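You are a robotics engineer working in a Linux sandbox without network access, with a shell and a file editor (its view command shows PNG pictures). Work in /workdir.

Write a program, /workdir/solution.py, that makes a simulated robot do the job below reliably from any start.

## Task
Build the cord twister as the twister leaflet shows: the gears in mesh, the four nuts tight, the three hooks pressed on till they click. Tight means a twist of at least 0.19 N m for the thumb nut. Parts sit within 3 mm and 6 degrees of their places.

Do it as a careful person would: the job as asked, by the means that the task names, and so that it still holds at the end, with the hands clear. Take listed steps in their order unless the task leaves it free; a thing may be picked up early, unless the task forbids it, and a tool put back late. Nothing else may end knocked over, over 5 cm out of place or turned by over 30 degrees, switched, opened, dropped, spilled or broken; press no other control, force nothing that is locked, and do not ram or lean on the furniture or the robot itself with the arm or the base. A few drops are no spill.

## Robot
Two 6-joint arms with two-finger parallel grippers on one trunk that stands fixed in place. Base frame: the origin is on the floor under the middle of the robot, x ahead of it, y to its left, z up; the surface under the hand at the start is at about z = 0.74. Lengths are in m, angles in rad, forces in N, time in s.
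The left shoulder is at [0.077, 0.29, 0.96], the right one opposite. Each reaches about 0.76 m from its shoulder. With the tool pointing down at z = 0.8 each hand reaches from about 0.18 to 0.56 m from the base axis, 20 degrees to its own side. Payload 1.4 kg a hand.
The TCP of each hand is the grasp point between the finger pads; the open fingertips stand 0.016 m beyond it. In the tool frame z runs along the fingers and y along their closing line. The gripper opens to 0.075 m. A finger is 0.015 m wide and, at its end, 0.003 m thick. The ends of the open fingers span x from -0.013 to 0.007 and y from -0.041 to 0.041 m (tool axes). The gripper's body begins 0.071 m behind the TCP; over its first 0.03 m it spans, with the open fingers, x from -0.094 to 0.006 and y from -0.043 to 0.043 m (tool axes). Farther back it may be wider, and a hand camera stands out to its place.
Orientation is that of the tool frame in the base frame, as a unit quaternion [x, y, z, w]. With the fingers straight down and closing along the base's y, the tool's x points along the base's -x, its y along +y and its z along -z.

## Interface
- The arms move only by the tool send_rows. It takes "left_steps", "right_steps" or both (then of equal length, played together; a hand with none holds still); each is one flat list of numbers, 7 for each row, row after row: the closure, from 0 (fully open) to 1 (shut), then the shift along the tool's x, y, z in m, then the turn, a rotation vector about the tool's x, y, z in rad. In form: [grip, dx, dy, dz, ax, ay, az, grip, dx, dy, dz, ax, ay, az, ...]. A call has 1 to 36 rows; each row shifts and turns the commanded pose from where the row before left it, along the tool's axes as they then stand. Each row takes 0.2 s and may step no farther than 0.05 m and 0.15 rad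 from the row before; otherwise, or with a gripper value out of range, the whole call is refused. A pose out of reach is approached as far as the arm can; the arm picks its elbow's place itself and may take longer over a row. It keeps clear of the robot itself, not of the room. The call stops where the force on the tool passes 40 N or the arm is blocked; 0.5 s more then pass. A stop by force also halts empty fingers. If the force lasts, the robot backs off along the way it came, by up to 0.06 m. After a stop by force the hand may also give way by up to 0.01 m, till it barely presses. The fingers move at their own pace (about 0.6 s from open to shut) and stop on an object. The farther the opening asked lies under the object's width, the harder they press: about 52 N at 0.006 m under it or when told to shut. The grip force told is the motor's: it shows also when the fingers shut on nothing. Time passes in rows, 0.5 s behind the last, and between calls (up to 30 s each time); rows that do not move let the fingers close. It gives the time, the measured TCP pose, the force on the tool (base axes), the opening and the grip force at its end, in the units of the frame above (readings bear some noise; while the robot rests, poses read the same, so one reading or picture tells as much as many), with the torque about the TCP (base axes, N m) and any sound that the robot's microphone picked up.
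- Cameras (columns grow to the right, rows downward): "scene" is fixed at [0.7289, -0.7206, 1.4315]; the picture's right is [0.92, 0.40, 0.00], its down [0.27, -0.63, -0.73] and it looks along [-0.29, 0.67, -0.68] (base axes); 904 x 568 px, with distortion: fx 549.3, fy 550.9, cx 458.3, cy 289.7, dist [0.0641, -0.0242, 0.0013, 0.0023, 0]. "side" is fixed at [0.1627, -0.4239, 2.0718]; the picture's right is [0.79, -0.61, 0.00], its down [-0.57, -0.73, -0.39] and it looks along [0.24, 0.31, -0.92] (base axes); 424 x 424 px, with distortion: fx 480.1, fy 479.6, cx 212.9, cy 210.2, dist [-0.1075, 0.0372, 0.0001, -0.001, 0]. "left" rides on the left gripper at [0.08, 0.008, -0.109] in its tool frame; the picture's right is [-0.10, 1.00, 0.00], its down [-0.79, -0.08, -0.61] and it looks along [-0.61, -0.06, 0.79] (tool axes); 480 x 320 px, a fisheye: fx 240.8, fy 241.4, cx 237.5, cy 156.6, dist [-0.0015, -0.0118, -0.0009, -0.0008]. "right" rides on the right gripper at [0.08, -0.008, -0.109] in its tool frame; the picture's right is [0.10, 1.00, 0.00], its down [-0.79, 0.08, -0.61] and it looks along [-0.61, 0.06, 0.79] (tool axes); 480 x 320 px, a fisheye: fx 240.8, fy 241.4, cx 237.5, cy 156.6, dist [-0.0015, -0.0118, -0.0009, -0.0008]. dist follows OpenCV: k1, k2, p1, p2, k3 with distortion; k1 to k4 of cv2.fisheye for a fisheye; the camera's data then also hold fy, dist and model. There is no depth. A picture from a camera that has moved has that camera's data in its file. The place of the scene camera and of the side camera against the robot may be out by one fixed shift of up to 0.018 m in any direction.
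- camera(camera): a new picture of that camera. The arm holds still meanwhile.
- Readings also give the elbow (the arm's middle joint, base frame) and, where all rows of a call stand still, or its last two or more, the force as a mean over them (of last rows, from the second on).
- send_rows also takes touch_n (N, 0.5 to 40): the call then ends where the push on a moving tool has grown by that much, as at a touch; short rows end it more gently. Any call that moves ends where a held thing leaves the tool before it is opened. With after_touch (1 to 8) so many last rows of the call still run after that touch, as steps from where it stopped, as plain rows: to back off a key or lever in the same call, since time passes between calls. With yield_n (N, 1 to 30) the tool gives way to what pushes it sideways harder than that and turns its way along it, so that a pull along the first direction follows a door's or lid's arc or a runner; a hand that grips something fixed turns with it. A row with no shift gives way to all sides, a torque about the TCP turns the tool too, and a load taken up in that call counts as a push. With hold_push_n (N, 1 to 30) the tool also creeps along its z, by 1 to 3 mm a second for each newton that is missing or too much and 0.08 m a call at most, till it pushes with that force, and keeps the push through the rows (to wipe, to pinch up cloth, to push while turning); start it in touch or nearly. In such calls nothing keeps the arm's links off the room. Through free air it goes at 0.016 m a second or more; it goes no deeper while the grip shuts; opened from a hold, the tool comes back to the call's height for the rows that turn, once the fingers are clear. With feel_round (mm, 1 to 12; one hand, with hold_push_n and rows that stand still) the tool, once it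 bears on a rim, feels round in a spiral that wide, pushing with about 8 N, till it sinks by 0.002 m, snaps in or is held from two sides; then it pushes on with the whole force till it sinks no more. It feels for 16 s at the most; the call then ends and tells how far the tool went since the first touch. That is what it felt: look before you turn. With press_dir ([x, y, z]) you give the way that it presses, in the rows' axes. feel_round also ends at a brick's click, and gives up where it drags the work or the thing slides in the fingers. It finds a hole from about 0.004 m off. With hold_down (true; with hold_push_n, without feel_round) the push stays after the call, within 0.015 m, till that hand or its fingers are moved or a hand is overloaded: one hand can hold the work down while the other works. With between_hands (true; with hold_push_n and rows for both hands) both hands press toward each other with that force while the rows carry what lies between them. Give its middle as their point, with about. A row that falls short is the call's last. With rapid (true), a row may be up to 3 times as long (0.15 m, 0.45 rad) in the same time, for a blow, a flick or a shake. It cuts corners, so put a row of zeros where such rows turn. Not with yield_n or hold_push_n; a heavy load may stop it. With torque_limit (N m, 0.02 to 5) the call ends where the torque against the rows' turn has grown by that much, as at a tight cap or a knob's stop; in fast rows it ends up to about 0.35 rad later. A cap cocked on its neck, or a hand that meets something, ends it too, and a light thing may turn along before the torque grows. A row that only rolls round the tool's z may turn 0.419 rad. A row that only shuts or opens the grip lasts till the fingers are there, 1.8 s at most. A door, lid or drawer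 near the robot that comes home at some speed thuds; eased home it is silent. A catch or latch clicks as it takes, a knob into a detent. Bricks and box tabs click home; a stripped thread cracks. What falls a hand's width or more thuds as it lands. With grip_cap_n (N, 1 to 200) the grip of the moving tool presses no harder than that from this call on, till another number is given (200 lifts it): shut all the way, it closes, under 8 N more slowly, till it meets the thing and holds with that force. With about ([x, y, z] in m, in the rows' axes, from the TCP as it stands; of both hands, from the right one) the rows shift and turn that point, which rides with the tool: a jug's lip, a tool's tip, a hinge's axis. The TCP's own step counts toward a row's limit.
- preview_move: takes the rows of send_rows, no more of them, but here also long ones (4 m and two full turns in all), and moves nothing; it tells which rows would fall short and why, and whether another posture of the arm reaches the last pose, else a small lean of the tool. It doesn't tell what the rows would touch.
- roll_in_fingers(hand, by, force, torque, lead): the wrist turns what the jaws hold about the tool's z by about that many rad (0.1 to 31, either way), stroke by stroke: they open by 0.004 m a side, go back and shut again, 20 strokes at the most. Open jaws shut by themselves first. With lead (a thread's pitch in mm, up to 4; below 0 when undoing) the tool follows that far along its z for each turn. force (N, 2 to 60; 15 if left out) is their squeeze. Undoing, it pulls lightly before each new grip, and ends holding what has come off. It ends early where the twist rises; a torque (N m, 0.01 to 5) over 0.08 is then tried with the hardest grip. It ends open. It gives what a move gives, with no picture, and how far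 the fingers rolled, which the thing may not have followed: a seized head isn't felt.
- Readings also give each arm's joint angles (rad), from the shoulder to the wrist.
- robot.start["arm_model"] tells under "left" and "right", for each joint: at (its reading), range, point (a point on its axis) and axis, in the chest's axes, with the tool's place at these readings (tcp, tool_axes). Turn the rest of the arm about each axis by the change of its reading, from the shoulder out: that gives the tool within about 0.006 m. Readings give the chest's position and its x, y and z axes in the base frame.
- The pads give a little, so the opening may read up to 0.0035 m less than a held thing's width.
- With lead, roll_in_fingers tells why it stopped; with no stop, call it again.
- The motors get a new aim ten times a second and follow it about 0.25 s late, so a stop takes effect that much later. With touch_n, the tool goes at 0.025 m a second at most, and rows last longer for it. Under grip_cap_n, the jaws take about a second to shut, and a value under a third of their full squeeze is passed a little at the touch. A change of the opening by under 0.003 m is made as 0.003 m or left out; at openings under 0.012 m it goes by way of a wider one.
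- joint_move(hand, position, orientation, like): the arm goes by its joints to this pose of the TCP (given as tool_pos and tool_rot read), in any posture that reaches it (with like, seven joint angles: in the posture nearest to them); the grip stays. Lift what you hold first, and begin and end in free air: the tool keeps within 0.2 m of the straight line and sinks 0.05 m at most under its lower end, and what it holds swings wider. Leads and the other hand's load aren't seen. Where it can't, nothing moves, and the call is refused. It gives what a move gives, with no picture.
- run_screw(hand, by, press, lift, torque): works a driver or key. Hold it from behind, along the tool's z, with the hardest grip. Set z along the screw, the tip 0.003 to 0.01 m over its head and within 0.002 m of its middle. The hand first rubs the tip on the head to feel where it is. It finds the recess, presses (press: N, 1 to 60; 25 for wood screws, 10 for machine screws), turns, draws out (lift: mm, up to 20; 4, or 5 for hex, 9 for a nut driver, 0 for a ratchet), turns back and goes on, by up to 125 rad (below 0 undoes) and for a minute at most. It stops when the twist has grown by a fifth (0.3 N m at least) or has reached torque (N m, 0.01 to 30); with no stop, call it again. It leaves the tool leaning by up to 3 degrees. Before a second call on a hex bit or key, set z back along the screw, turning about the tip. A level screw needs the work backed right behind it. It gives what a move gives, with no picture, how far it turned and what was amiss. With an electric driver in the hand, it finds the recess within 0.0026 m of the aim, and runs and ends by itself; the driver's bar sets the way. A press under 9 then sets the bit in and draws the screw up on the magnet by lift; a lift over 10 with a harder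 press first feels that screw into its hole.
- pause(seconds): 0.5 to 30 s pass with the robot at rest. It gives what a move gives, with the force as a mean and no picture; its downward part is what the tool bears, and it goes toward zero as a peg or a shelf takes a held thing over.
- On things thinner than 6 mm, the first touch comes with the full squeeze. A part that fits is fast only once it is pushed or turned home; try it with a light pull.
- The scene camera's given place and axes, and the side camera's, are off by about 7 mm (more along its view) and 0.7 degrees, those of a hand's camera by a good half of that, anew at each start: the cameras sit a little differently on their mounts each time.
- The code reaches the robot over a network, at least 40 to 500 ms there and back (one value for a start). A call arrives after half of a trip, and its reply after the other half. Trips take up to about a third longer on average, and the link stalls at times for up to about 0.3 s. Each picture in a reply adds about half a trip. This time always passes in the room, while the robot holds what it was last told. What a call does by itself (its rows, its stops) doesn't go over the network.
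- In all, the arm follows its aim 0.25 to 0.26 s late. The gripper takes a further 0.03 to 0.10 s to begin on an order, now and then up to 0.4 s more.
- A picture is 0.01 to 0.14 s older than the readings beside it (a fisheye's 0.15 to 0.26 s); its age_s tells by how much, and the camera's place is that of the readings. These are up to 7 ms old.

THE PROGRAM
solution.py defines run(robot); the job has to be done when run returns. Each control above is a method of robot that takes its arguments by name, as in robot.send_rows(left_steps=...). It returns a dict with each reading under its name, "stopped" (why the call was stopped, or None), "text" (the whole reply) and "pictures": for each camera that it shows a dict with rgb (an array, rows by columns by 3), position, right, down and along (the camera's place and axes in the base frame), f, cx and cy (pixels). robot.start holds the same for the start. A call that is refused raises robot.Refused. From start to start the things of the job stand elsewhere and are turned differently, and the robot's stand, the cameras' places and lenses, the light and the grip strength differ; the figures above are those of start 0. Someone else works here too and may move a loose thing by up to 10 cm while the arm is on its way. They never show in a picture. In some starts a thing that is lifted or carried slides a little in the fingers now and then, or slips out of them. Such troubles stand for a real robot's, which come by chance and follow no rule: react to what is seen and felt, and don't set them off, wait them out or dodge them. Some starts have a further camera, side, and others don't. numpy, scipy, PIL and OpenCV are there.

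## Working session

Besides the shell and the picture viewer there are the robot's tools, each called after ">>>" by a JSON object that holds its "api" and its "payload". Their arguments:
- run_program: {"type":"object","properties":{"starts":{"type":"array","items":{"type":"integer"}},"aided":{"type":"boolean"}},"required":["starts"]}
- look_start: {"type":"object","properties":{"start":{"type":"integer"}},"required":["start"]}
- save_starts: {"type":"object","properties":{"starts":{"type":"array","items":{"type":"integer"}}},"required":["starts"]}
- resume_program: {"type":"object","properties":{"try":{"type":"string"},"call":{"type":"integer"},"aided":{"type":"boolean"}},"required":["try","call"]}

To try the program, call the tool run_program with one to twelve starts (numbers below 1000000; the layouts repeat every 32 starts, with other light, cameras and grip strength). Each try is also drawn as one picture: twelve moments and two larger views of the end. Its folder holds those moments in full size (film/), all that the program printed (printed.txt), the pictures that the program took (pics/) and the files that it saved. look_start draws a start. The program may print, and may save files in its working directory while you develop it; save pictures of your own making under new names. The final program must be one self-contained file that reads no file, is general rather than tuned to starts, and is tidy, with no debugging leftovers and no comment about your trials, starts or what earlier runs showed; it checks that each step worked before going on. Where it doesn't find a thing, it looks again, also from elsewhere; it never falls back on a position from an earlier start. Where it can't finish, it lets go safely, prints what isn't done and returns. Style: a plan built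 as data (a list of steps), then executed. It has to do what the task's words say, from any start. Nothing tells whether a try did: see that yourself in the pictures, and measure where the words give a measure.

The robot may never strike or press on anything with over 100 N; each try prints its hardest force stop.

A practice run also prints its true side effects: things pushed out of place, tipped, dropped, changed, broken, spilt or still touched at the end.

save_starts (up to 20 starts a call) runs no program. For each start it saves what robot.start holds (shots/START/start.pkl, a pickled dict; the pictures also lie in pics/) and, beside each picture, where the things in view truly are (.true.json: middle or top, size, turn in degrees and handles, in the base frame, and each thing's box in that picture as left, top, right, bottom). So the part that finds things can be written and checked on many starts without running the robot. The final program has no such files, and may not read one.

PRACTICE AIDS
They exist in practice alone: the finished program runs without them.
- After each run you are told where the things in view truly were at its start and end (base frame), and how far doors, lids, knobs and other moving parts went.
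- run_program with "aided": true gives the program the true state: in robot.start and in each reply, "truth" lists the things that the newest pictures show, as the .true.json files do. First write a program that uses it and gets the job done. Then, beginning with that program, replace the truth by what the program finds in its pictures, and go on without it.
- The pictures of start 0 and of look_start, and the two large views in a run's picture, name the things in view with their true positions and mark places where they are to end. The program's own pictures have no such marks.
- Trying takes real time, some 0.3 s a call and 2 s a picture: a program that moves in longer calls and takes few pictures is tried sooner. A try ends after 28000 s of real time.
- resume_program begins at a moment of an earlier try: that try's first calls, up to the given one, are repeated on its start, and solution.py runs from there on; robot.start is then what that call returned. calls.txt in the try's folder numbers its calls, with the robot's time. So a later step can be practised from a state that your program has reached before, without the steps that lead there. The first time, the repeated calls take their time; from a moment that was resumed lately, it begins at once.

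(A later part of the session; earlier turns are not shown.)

View /workdir/v/m.png

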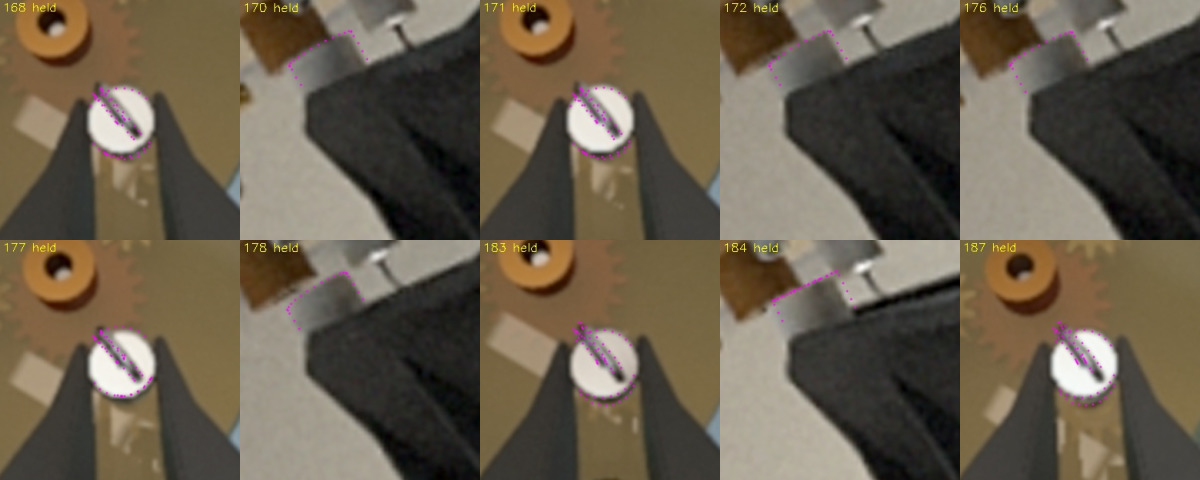

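```bash
cd /workdir && wc -l src/*.py
```

```text
   120 src/a_head.py
    61 src/b_arm.py
   122 src/c_shape.py
    64 src/d_parts.py
   197 src/e_vision.py
   288 src/f_hand.py
    80 src/g_space.py
    76 src/h_calibrate.py
   220 src/i_grasp.py
   219 src/j_find.py
   157 src/k_cell.py
   115 src/l_finder.py
   171 src/m_handle.py
   197 src/n_push.py
   332 src/o_build.py
    44 src/z_plan.py
  2463 total
```

```bash
cd /workdir && cat src/m_handle.py
```

```text
# ---------------------------------------------------------------- picking up and setting down

def carried(tool, old, new, teeth=0):
    """The tool pose that stands to a round part at the frame new as it stood to it at the frame old."""
    rotation = turn(align(old[:3, 2], new[:3, 2]))
    if teeth:
        spin = heading(new[:3, :3].T @ rotation @ old[:3, 0])
        rotation = turn(-wrap(spin, 2 * np.pi / teeth) * new[:3, 2]) @ rotation
    return pose(rotation, new[:3, 3] - rotation @ old[:3, 3]) @ tool


class Handler(Finder):
    """Picks parts up and sets them down, watching them with the hand cameras."""

    def pick(self, part, move):
        hand, kind = move.hand, part.kind

        def grasp(body):
            return carried(move.pick, part.frame, body.frame, kind.teeth * kind.meshes)

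        hand.gap = move.width + SPARE_GAP
        self.travel(hand, shifted(move.pick, HOVER * move.pick_way), rest=3)
        seen, score, _ = track(part, hand.look(), self.others(part))
        if score > LEAST_FIT and np.linalg.norm((seen.middle - part.middle)[:2]) > 8 * MM:
            self.parts[self.parts.index(part)] = self.settled(kind, seen)
            raise Trouble(f"the {kind.name} lies elsewhere than it seemed to")
        part.unsure = True
        if score < LEAST_FIT:
            raise Trouble(f"the {kind.name} is not where it was")
        hand.exit = shifted(grasp(seen), HOVER * move.pick_way)
        for steps in ((33, 26, 19, 14), (9, 4, 0)):
            hand.go([shifted(grasp(seen), s * MM * move.pick_way) for s in steps], rest=3)
            closer, score, share = track(Body(part.shape, seen.frame, seen.doubt + spread(0.6 * MM, 0.2 * DEG)),
                                         hand.look(), self.others(part))
            if score < 0.6 * LEAST_FIT and share > 0.4:
                raise Trouble(f"the {kind.name} is not between the fingers")
            seen = closer if score > LEAST_FIT else seen
        hand.settle(grasp(seen), 1.2 * MM, 2)
        before = inverse(hand.frame) @ seen.frame
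        hand.set_gap(0, rest=2, grip_cap_n=7)
        hand.set_gap(0, rest=2, grip_cap_n=200)
        if abs(hand.width + 1.5 * MM - move.width) > 3 * MM:
            found = hand.width
            hand.set_gap(max(move.width, found) + SPARE_GAP)
            raise Trouble(f"the fingers closed to {found / MM:.0f} mm on the {kind.name}")
        self.take(hand, part, before)
        load = hand.balls(hand.width, hand.load)[len(hand.balls(hand.width)):]
        lifts = shifted(hand.aim, np.outer([35, 50, 65], UP) * MM)
        hand.exit = lifts[np.argmax(clearance(load, lifts, self.others()) > 3 * MM)]
        hand.withdraw()
        self.inspect(hand, hand.look())

    def take(self, hand, part, frame):
        """Notes the part as held. The pads centre it and bring its axis into their plane."""
        axis = frame[:3, 2] * [1, 0, 1]
        nearest = frame[:3, 3] - frame[:3, 2] * (frame[:3, 3] @ frame[:3, 2])
        frame = shifted(swung(frame, nearest, align(frame[:3, 2], axis)), [0, -nearest[1], 0])
        doubt = spread(np.array([0.8, 0.3, 0.8]) * MM, np.array([0.5, 1.5, 0.5]) * DEG)
        hand.load = Body(part.shape, frame, doubt + spin_doubt(frame, (3 if part.kind.teeth else 20) * DEG))
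        hand.part, hand.grip, hand.clicked = part, hand.width, False
        self.parts.remove(part)

    def inspect(self, hand, shot):
        """Brings the pose of the held part up to date; it may have slid or turned between the pads."""
        if hand.width < hand.grip - 4 * MM:
            raise Trouble(f"the {hand.part.kind.name} has slipped from the fingers")
        load, view = hand.load, shot.from_tool()
        if hand.part.kind is LID and abs(unit(load.frame[:3, 3] - view.eye) @ load.frame[:3, 2]) < 0.15:
            return
        others = [Body(b.shape, inverse(shot.tool) @ b.frame) for b in self.others()]
        doubt = load.doubt + spread(np.array([0.3, 0.05, 0.3]) * MM, 0.3 * DEG) + spin_doubt(load.frame, 1.5 * DEG)
        rolls = np.radians([0, -2.5, 2.5, -5, 5] if hand.part.kind is LID else [0])
        found = [track(Body(load.shape, load.frame @ pose(about("z", roll)), doubt), view, others) for roll in rolls]
        best, score, _ = max(found, key=lambda entry: view.evidence(entry[0], others))
        if score < 1.3 * GOOD_FIT:
            doubt = doubt + spread(np.array([3, 0.1, 3]) * MM, np.array([1, 5, 1]) * DEG)
            to_beat = 1.2 * view.evidence(best, others) + 3
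            for frame in [swung(best.frame, 5 * MM * UP, [0, angle, 0]) for angle in np.radians([0, -10, 10, -22, 22])]:
                body, slid_score, _ = track(Body(load.shape, frame, doubt), view, others)
                evidence = view.evidence(body, others) * (1 - 0.3 * abs(difference(body.frame, load.frame)[4]))
                if evidence > to_beat:
                    best, score, to_beat = body, slid_score, evidence
        if score > 0.8 * LEAST_FIT:
            hand.load = best
        if hand.part.kind is THUMB_NUT:
            other_way_up = track(Body(NUT, best.frame @ pose(FLIPPED, 2 * THUMB_NUT.core), doubt), view, others)[0]
            if view.evidence(other_way_up, others) > 1.2 * view.evidence(best, others) + 3.5:
                hand.load = other_way_up
                raise Trouble("the nut is the other way up")

    def let_go(self, hand, way):
        """Opens the fingers and leaves the part along the way."""
        part = hand.part
        part.frame, part.unsure = hand.frame @ hand.load.frame, True
        hand.load, hand.part, hand.raking = None, None, False
        self.parts.append(part)
        hand.exit = shifted(hand.aim, HOVER * way)
        hand.set_gap(hand.grip + 1.5 * MM + SPARE_GAP, rest=1)
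        hand.withdraw()

    def set_down(self, hand, tool, way):
        """Lowers the part to where the tool pose has it, till the bench bears it."""
        self.travel(hand, shifted(tool, 14 * MM * UP))
        hand.exit = hand.aim
        hand.lower(tool[2, 3] - 14 * MM)
        hand.ease()
        self.let_go(hand, way)

    def advance(self, part, move):
        """Picks the part up, and sets it down anew unless the move is the last of its chain. Tells whether it is."""
        hand = move.hand
        hand.tried.append(move.pick)
        self.pick(part, move)
        hand.tried[-1] = move.put
        if not move.final:
            self.set_down(hand, carried(move.put, move.put @ hand.load.frame, move.goal), move.put_way)
            hand.tried.pop()
            self.look_anew(part)
        return move.final

    def free_spots(self, *skip):
        """Roomy places on the mat: the handiest one for each hand, and for both."""
        x, y = grid(np.arange(-175, 100, 12), np.arange(-290, 291, 12))
        points = self.on_bench(np.c_[x, y], -30)
        room = np.min([body.distance(points + 12 * MM * UP, 0.12) for body in self.others(*skip)], 0)
        strain = np.array([abs(np.linalg.norm((points - hand.arm.root)[:, :2], axis=1) - 0.4) for hand in self.hands])
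        costs = [reach / 0.1 + 4 * (1 - room / 0.12) ** 2 + 9 * (room < 35 * MM) for reach in (*strain, strain.max(0))]
        spots = []
        for cost in costs:
            if all(np.linalg.norm(points[cost.argmin()] - spot) > 30 * MM for spot in spots):
                spots.append(points[cost.argmin()])
        return spots

    def put_away(self, hand):
        """Sets the held part down on a free spot, in whatever way the hand can. The cover goes back to its rails."""
        kind, spots = hand.part.kind, self.free_spots()
        gentle = [frame for spot in spots for frame in resting_frames(kind, spot)[0]]
        turns = about("z", np.radians(np.arange(0, 360, 20))) @ tool_axes(0, np.radians([[0], [25], [50]]))
        attitudes_in_hand = turns.reshape(-1, 3, 3) @ hand.load.frame[:3, :3]
        anyhow = [laid_on(kind.shape, axes, spot) for spot in spots for axes in attitudes_in_hand]
        if kind is LID:
            gentle, anyhow = [hand.part.frame], spins(self.base.frame @ pose(place=RAILS.middle * [1, 1, 0] + RAILS.high * UP))
        for frames in (gentle, anyhow):
            stances = Stances([hand], kind, np.array(frames), inverse(hand.load.frame)[None], np.array([hand.grip]))
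            stances.check(np.arange(len(stances.cost)), self.obstacles)
            if np.isfinite(stances.cost).any():
                best = stances.cost.argmin()
                return self.set_down(hand, stances.tools[best], stances.ways[best])
        raise Trouble(f"there is no place to set the {kind.name} down")

    def free_hands(self):
        """Brings both hands into free air with nothing in them."""
        for hand in self.hands:
            if hand.part and hand.width < hand.grip - 4 * MM:
                self.let_go(hand, UP)
            if not hand.part and hand.gap < MM:
                hand.set_gap(hand.width + STROKE_GAP, grip_cap_n=200)
            hand.withdraw()
            if hand.part:
                self.inspect(hand, hand.look())
                self.put_away(hand)

    def regain(self):
        """Frees the hands and finds every part that is missing or may have moved."""
        self.free_hands()
        for part in [part for part in self.parts if part.unsure]:
            self.look_anew(part)
        for kind in KINDS:
            self.find_again(kind)
```

```bash
cd /workdir && cat src/o_build.py src/z_plan.py
```

```text
# ---------------------------------------------------------------- assembly

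class Seat:
    """Where a part belongs, in mm: its origin in the base's axes, how far above that it meets its mate, and how much
    of that way is screwed."""

    def __init__(self, kind, x, y, z, depth, thread=0):
        self.kind, self.place, self.depth, self.thread = kind, np.array([x, y, z]) * MM, depth * MM, thread * MM


# The offsets (mm), along and across the camera's line of sight, at which a part is tried on its mate. Under a push
# the soft wrist lets it creep away from the camera, so most of them lie on the near side.
TAPS = [(-0.3, 0), (-0.3, 0), (-1.3, 0), (-2.4, 0), (0.8, 0), (-1, 1.2), (-1, -1.2), (0, 0), (-3.5, 0), (2.2, 0),
        (0.5, 1.5), (0.5, -1.5), (-2.4, 1.3), (-2.4, -1.3)]
TIGHT = 0.28
# The grips (N) at which the fingers slip on a nut before its thread can come to harm.
RUNNING_GRIP, FINAL_GRIP = 30, 45
STROKE_GAP, STROKE_LIFT, STROKE_STEP = 14 * MM, 2.5 * MM, 0.22
BRISK = dict(rapid=True, twist=0.3)


class Builder(Fetcher):
    """Fits the parts to their seats."""

    def fitted(self, kind):
        return [part for part in self.parts if part.kind is kind and part.seat]

    def sight_base(self, shot):
        """The base as this shot places it; once the cover is on and hides it, by way of the cover."""
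        mark, held = (self.fitted(LID) or [self.base])[0], [body for hand in self.hands for body in hand.held()]
        guess = Body(mark.shape, mark.frame, spread(1.5 * MM, 0.3 * DEG))
        body, score, _ = track(guess, shot, self.others(mark) + held)
        if score < LEAST_FIT or np.linalg.norm(body.middle - mark.middle) > 4.5 * MM:
            body = guess
        return Body(BASE, body.frame @ inverse(mark.frame) @ self.base.frame, body.doubt)

    def seat_frame(self, seat, base):
        """The frame of a seated part; a small gear is turned so that its teeth fall between the drive gear's."""
        spin = 0.0
        if seat.kind is PINION:
            side, drive = heading(seat.place), heading((inverse(self.base.frame) @ self.fitted(DRIVE)[0].frame)[:3, 0])
            spin = side + np.pi + (side - drive) * DRIVE.teeth / PINION.teeth + np.pi / PINION.teeth
        return base @ pose(about("z", spin), seat.place)

    def gauge(self, part, seat, shot, high):
        """Whether the shot shows the part on the seat's axis, less than high above the seat. If so, notes its pose."""
        base = self.sight_base(shot)
        spin = about("z", heading((inverse(self.base.frame) @ part.frame)[:3, 0]))
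        doubt = spread(np.array([0.4, 0.4, 2.5]) * MM, np.array([0.7, 0.7, 4]) * DEG) + base.doubt
        guesses = [Body(part.shape, base.frame @ pose(spin, seat.place + rise * MM * UP), doubt) for rise in (0, 5, 10)]
        body, score, _ = max((track(guess, shot, self.others(part)) for guess in guesses), key=lambda found: found[1])
        local = inverse(base.frame) @ body.frame
        height = local[2, 3] - seat.place[2]
        if score < LEAST_FIT or not -2.5 * MM < height < high + 2.2 * MM:
            return False
        place = seat.place + np.clip(height, 0, seat.thread) * UP
        part.frame = self.base.frame @ pose(about("z", heading(local[:3, 0])), place)
        part.seat, part.unsure = seat, False
        return True

    def is_seated(self, part, seat, shots, high):
        """Gauges the part in the shots, and in further ones before it says no."""
        for count in range(3):
            if len(shots) == count:
                distance = 0.11 + 1.5 * max(part.shape.radius, 0.04)
                shots.append(self.look_at(part.middle, distance, unlike=shots, skip=[part]))
            if self.gauge(part, seat, shots[-1], high):
                return True
        return False

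    def moves_for(self, parts, goals):
        """Next moves that take the parts toward the goals, with their costs and parts. It stops at a good one."""
        options = []
        for regrasp, good_enough in ((False, 3), (True, 7)):
            for part in parts:
                move = plan_move(self.hands, part, goals, self.free_spots(part) if regrasp else [],
                                 lambda hand: self.obstacles(hand, [part]))
                options += [(move.cost, part, move)] if move else []
                if move and move.cost < good_enough:
                    break
            if any(cost < good_enough + 2 for cost, _, _ in options):
                break
        return options

    def choose(self, seat):
        """The part that is easiest to bring to the seat, and its next move; no move if it had to be pushed first.

        A part that has come to lie on the base is in the way, and goes first. If none can be had, it may be that a mark
        on the bench was taken for a part, so the bench is searched for one more.
        """
        kind = seat.kind
        goal = shifted(self.seat_frame(seat, self.base.frame), seat.thread * UP)
        goals = [(goal, 0)] + [(shifted(goal, 12 * MM * UP), 0.4)] * (kind is SLEEVE)
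        loose = sorted((part for part in self.parts if part.kind is kind and not part.seat),
                       key=lambda part: np.linalg.norm(part.middle - goal[:3, 3]))
        strays = [part for part in loose if Body(TWISTER, self.base.frame).distance(part.middle[None])[0] < 5 * MM]
        for parts in (strays, loose):
            options = self.moves_for(parts, goals)
            if all(cost > 12 for cost, _, _ in options) and any(self.push(part, plan_push(self, part)) for part in parts):
                return None, None
            if options:
                return min(options, key=lambda option: option[0])[1:]
        self.search(kind, self.sweep(self.on_bench(SWEEP, -30), 75), more=1)
        raise Trouble(f"no hand can bring a {kind.name} to its place")

    def fit(self, seat):
        """Brings a part to the seat, by way of pushes and free spots if need be."""
        middle = apply(self.seat_frame(seat, self.base.frame), seat.kind.shape.middle)
        for part in self.parts:
            upright = part.frame[2, 2] > 0.9 or seat.kind.flips
            if part.kind is seat.kind and upright and np.linalg.norm(part.middle - middle) < 12 * MM:
                if part.seat or seat.kind is not STRAND_HOOK and self.is_seated(part, seat, [], seat.thread):
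                    return
        for _ in range(12):
            part, move = self.choose(seat)
            if move and self.advance(part, move):
                return self.insert(move, seat)
        raise Trouble(f"the {seat.kind.name} does not come to lie so that it can be fitted")

    def sight_seat(self, seat, shot):
        """The base as this shot places it at the seat; for a hook, that is by the end of its shaft."""
        base = self.sight_base(shot).frame
        if seat.kind is STRAND_HOOK:
            shaft = Body(SHAFT_END, base @ pose(place=seat.place * [1, 1, 0]), spread(np.array([1, 1, 0.4]) * MM, 0.1 * DEG))
            screens = self.fitted(LID) + [body for hand in self.hands for body in hand.held()]
            found, score, share = track(shaft, shot, screens)
            if score > GOOD_FIT and share > 0.7:
                return shifted(base, found.middle - shaft.middle)
        return base

    def cross_check(self, hand, seat, base, shot):
        """Corrects the held part's pose by the partner's shot. base is where the hand's own camera has the base."""
        load = hand.load
        shot.blockers.append(Body(hand_shape(hand.width), hand.frame))
        shot.tool = shot.blockers[-1].frame = self.sight_seat(seat, shot) @ inverse(base) @ hand.frame
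        depth = np.r_[3 * MM * unit(load.middle - hand.mount[:3, 3]), 0, 0, 0]
        load.doubt = load.doubt + np.outer(depth, depth) + spread(0.3 * MM + 0.015 * load.shape.radius, 0.7 * DEG)
        self.inspect(hand, shot)

    def line_up(self, hand, seat, tool, height, watched):
        """Holds the part at the height above the seat, on its axis. Gives the tool pose that would seat it.

        One camera hardly tells how far away things are; if the part is watched, the partner's looks on from the side.
        """
        kind = seat.kind
        for _ in range(4):
            shot = hand.look()
            self.inspect(hand, shot)
            if kind is PINION:
                self.gauge(self.fitted(DRIVE)[0], self.fitted(DRIVE)[0].seat, shot, 0)
            base = self.sight_seat(seat, shot)
            if watched:
                self.cross_check(hand, seat, base, self.partner(hand).look())
            tool = carried(tool, tool @ hand.load.frame, self.seat_frame(seat, base), kind.teeth * kind.meshes)
            self.check_room(hand, shifted(tool, min(seat.depth, 12 * MM) * UP))
            miss = difference(shifted(tool, height * UP), hand.frame)
            hand.settle(shifted(tool, height * UP), 1.5 * MM, 2)
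            if np.linalg.norm(miss[:3]) < 5 * MM and np.linalg.norm(miss[3:]) < 2 * DEG:
                break
        return tool

    def watch(self, hand, seat):
        """Brings the partner's camera to look at the seat from the side. Tells whether it got there."""
        target = apply(self.base.frame, seat.place + (seat.depth + 6 * MM) * UP)
        eye = apply(hand.frame, hand.mount[:3, 3])
        try:
            self.travel(*self.viewpoint(target, 0.19 + seat.kind.shape.radius, 40, [eye], 75), rest=3)
        except Trouble:
            return False
        return True

    def check_room(self, hand, tool):
        if hand.margin(tool) < 0 or clearance(hand.balls(hand.width), tool[None], self.obstacles(hand))[0] < -2 * MM:
            raise Trouble(f"the {hand.part.kind.name} sits askew in the fingers")

    def insert(self, move, seat):
        hand, part, kind = move.hand, move.hand.part, seat.kind
        if move.goal[2, 2] < 0:
            hand.load.frame = flipped(hand.load.frame, kind)
        goal = self.seat_frame(seat, self.base.frame)
        tool = carried(move.put, move.put @ hand.load.frame, goal, kind.teeth * kind.meshes)
        self.check_room(hand, shifted(tool, min(seat.depth, 12 * MM) * UP))
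        self.travel(hand, shifted(tool, (seat.depth + 12 * MM) * UP), rest=3)
        rest = max(move.goal[2, 3] - goal[2, 3], 0) if move.goal[2, 2] > 0 else 12 * MM
        watched = False
        for count, (along, across) in enumerate(TAPS):
            if count == (kind is not LID):
                watched = self.watch(hand, seat)
            tool = self.line_up(hand, seat, tool, seat.depth + 11 * MM, watched)
            hand.exit = hand.aim
            sight = about("z", heading(goal[:3, 3] - apply(tool, hand.mount[:3, 3])))
            if self.enter(hand, shifted(tool, seat.depth * UP + sight @ [along, across, 0] * MM)):
                if self.click_on(hand, tool) if kind is STRAND_HOOK else self.slide_on(hand, seat, tool, rest):
                    break
            hand.withdraw()
        else:
            raise Trouble(f"the {kind.name} does not go into its place")
        self.let_go(hand, move.put_way)
        if not self.is_seated(part, seat, [hand.look()], seat.thread) and not hand.clicked:
            raise Trouble(f"the {kind.name} is not in its place")
        part.seat, part.unsure = seat, False
        hand.tried.pop()

    def enter(self, hand, rim):
        """Lowers the part onto its mate, which it meets at the tool pose rim. Tells whether it sinks in."""
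        floor = rim[2, 3] - 4.5 * MM
        if hand.lower(floor, line=shifted(rim, 1.5 * MM * UP)):
            hand.press((5, 8, 11), floor)
            return not hand.lower(floor)
        return True

    def slide_on(self, hand, seat, tool, rest):
        """Lowers the part along its mate till it is at the height rest over the seat. Tells whether it got there."""
        floor = tool[2, 3] + rest
        for reach in (0, 1, 1.7, 2.5):
            if reach:
                self.jiggle(hand, reach * MM, 5 * DEG * reach * (seat.kind is PINION))
            if not hand.lower(floor + 10 * MM, 7 * MM):
                hand.lower(floor - 3 * MM)
            if np.linalg.norm(difference(hand.frame @ hand.load.frame, tool @ hand.load.frame)[:2]) > 5 * MM:
                break
            if hand.frame[2, 3] < floor + 3.5 * MM:
                hand.ease()
                return True
        return False

    def jiggle(self, hand, reach, twist):
        """Moves the held part round in a small circle and turns it to and fro, without easing off."""
        aim, centre = hand.aim, (hand.frame @ hand.load.frame)[:3, 3]
        hand.go([shifted(swung(aim, centre, twist * np.sin(angle) * UP), reach * np.r_[np.cos(angle), np.sin(angle), 0])
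                 for angle in np.linspace(0, 2 * np.pi, 13)] + [aim], rest=2)

    def click_on(self, hand, tool):
        """Presses the hook on with a growing force. Tells whether it clicked."""
        hand.lower(tool[2, 3] + 2 * MM)
        hand.press(range(6, 31, 2), tool[2, 3] - 12 * MM)
        return hand.clicked

    def plan_strokes(self, nut):
        """The hand, its grasp of the nut and the headings between which it can turn that the farthest."""
        yaws = np.radians(np.arange(180, -181, -5))
        frames = pose(about("z", yaws), apply(self.base.frame, nut.seat.place + STROKE_LIFT * UP))
        options = []
        for hand in self.hands:
            for grasp, flaw in zip(THUMB_NUT.grasps, THUMB_NUT.flaws):
                if grasp[2, 2] < -0.3 and grasp[2, 0] < 0.3:
                    free = np.minimum(hand.margin(frames @ grasp), hand.margin(shifted(frames @ grasp, 25 * MM * UP))) > 0.05
                    options.append((stroke_cost(yaws[longest_run(free)], grasp, flaw), hand, grasp, flaw, free))
        best = (np.inf,)
        for cost, hand, grasp, flaw, free in sorted(options, key=lambda option: option[0]):
            if cost >= best[0]:
                break
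            balls, bodies = hand.balls(THUMB_NUT.widths[0] + STROKE_GAP), self.obstacles(hand, [nut])
            free[free] = clearance(balls, frames[free] @ grasp, bodies) > 4 * MM
            span = yaws[longest_run(free)]
            span = span[max(0, (len(span) - 25) // 2):][:25]
            best = min(best, (stroke_cost(span, grasp, flaw), hand, grasp, span), key=lambda option: option[0])
        if np.isinf(best[0]):
            raise Trouble("no hand can turn the nut")
        return best[1], best[2], best[3][0], best[3][-1]

    def tighten(self, seat):
        """Runs the nut down stroke by stroke, and then turns it slowly till it is tight."""
        self.fit(seat)
        nut = next(part for part in self.parts if part.seat is seat)
        hand, grasp, first, last = self.plan_strokes(nut)
        width, centre = THUMB_NUT.widths[0], apply(self.base.frame, seat.place + STROKE_LIFT * UP)
        wide = width + STROKE_GAP

        def tools(start, end):
            yaws = np.linspace(start, end, 2 + int(abs(end - start) / STROKE_STEP))[1:]
            return list(pose(about("z", yaws), centre) @ grasp)

        def twist():
            return hand.torque[2] + np.cross(hand.frame[:3, 3] - centre, hand.force)[2]

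        def take_anew(yaw, squeeze):
            frames = [hand.aim] + tools(yaw, first) + tools(first, first) * 2
            hand.go(frames, gaps=[wide] * (len(frames) - 1) + [0], grip_cap_n=squeeze, **BRISK)
            hand.exit = shifted(hand.aim, 30 * MM * UP)
            if abs(hand.width + 1.5 * MM - width) > 3 * MM:
                nut.seat, nut.unsure = None, True
                raise Trouble(f"the fingers closed to {hand.width / MM:.0f} mm on the nut")

        def swing(start, end, **options):
            """Turns the nut. Gives the heading that it got to, and whether it was stopped."""
            stopped = hand.play(tools(start, end), rest=2, **options)
            yaw = start + wrap(heading((hand.frame @ inverse(grasp))[:3, 0]) - start)
            hand.exit = shifted(hand.aim, 30 * MM * UP)
            return yaw, stopped

        def comes_tight():
            for yaw in np.arange(first - 5 * DEG, max(last, first - 61 * DEG), -5 * DEG):
                swing(yaw, yaw)
                firm.append(twist() > TIGHT)
                if sum(firm[-2:]) == 2 or sum(firm) > 3:
                    return yaw, True
            return yaw, False

        hand.gap, yaw, firm = wide, (first + last) / 2, []
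        shot = self.look_from(hand, shifted(tools(yaw, yaw)[0], 25 * MM * UP))
        centre = apply(self.sight_base(shot).frame, seat.place + STROKE_LIFT * UP)
        hand.exit = hand.aim
        hand.go(tools(yaw, yaw), stride=8 * MM)
        for _ in range(int(9 * 2 * np.pi / (first - last)) + 4):
            take_anew(yaw, RUNNING_GRIP)
            yaw, stopped = swing(first, last, torque_limit=0.2, **BRISK)
            if stopped or twist() > 0.6 * TIGHT:
                take_anew(yaw, FINAL_GRIP)
                yaw, tight = comes_tight()
                if tight:
                    break
        else:
            raise Trouble("the nut does not come tight")
        hand.set_gap(wide, rest=1, grip_cap_n=200)
        hand.withdraw()
        if not self.is_seated(nut, seat, [hand.look()], 0):
            raise Trouble("the nut binds before it is down")


def longest_run(flags):
    """The slice of the longest run of true flags."""
    edges = np.flatnonzero(np.diff(np.r_[0, flags, 0])).reshape(-1, 2)
    return slice(*max(edges, key=lambda run: run[1] - run[0], default=(0, 0)))


def stroke_cost(yaws, grasp, flaw):
    if len(yaws) < 5:
        return np.inf
    return 2.1 / min(yaws[0] - yaws[-1], 2.1) + 2 * (1 + grasp[2, 2]) + 2 * flaw


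# ---------------------------------------------------------------- the plan

def make_plan():
    """The steps in the leaflet's order, each as its name, the Builder's method and that method's arguments."""
    plan = [("find the base", Builder.find_station), ("find the parts", Builder.take_stock),
            ("fetch the parts from behind the base", Builder.gather),
            ("set the drive gear in", Builder.fit, Seat(DRIVE, 0, 0, -21.8, 34))]
    plan += [(f"mesh small gear {n}", Builder.fit, Seat(PINION, x, y, 0.5, 11.7)) for n, (x, y) in enumerate(BUSHES[1:], 1)]
    plan += [(f"slide spacer {n} on", Builder.fit, Seat(SLEEVE, x, y, 0, STUD_TOP)) for n, (x, y) in enumerate(STUDS, 1)]
    plan += [("put the cover on", Builder.fit, Seat(LID, 0, 0, 35.5, 18.8))]
    for n, (x, y) in enumerate(STUDS, 1):
        seat = Seat(THUMB_NUT, x, y, 39.7, 14.6, thread=6.2)
        plan += [(f"set nut {n} on", Builder.fit, seat), (f"tighten nut {n}", Builder.tighten, seat)]
    plan += [(f"press hook {n} on", Builder.fit, Seat(STRAND_HOOK, x, y, 43.5, 9.5)) for n, (x, y) in enumerate(BUSHES[1:], 1)]
    return plan


def carry_out(builder, name, action, *arguments):
    """Does one step; after any trouble it frees the hands, looks anew and tries again. Tells whether it is done."""
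    for attempt in range(6):
        try:
            if attempt and builder.base:
                builder.regain()
            action(builder, *arguments)
            return True
        except (Trouble, builder.robot.Refused) as trouble:
            print(f"{name}: {trouble}")
    return False


def clear_hands(builder):
    builder.free_hands()
    for hand in builder.hands:
        builder.park(hand)


def run(robot):
    builder, plan = Builder(robot), make_plan()
    while plan and carry_out(builder, *plan[0]):
        plan.pop(0)
    carry_out(builder, "clear the hands", clear_hands)
    print("Not done: " + ", ".join(step[0] for step in plan) if plan else "The cord twister is built.")
```

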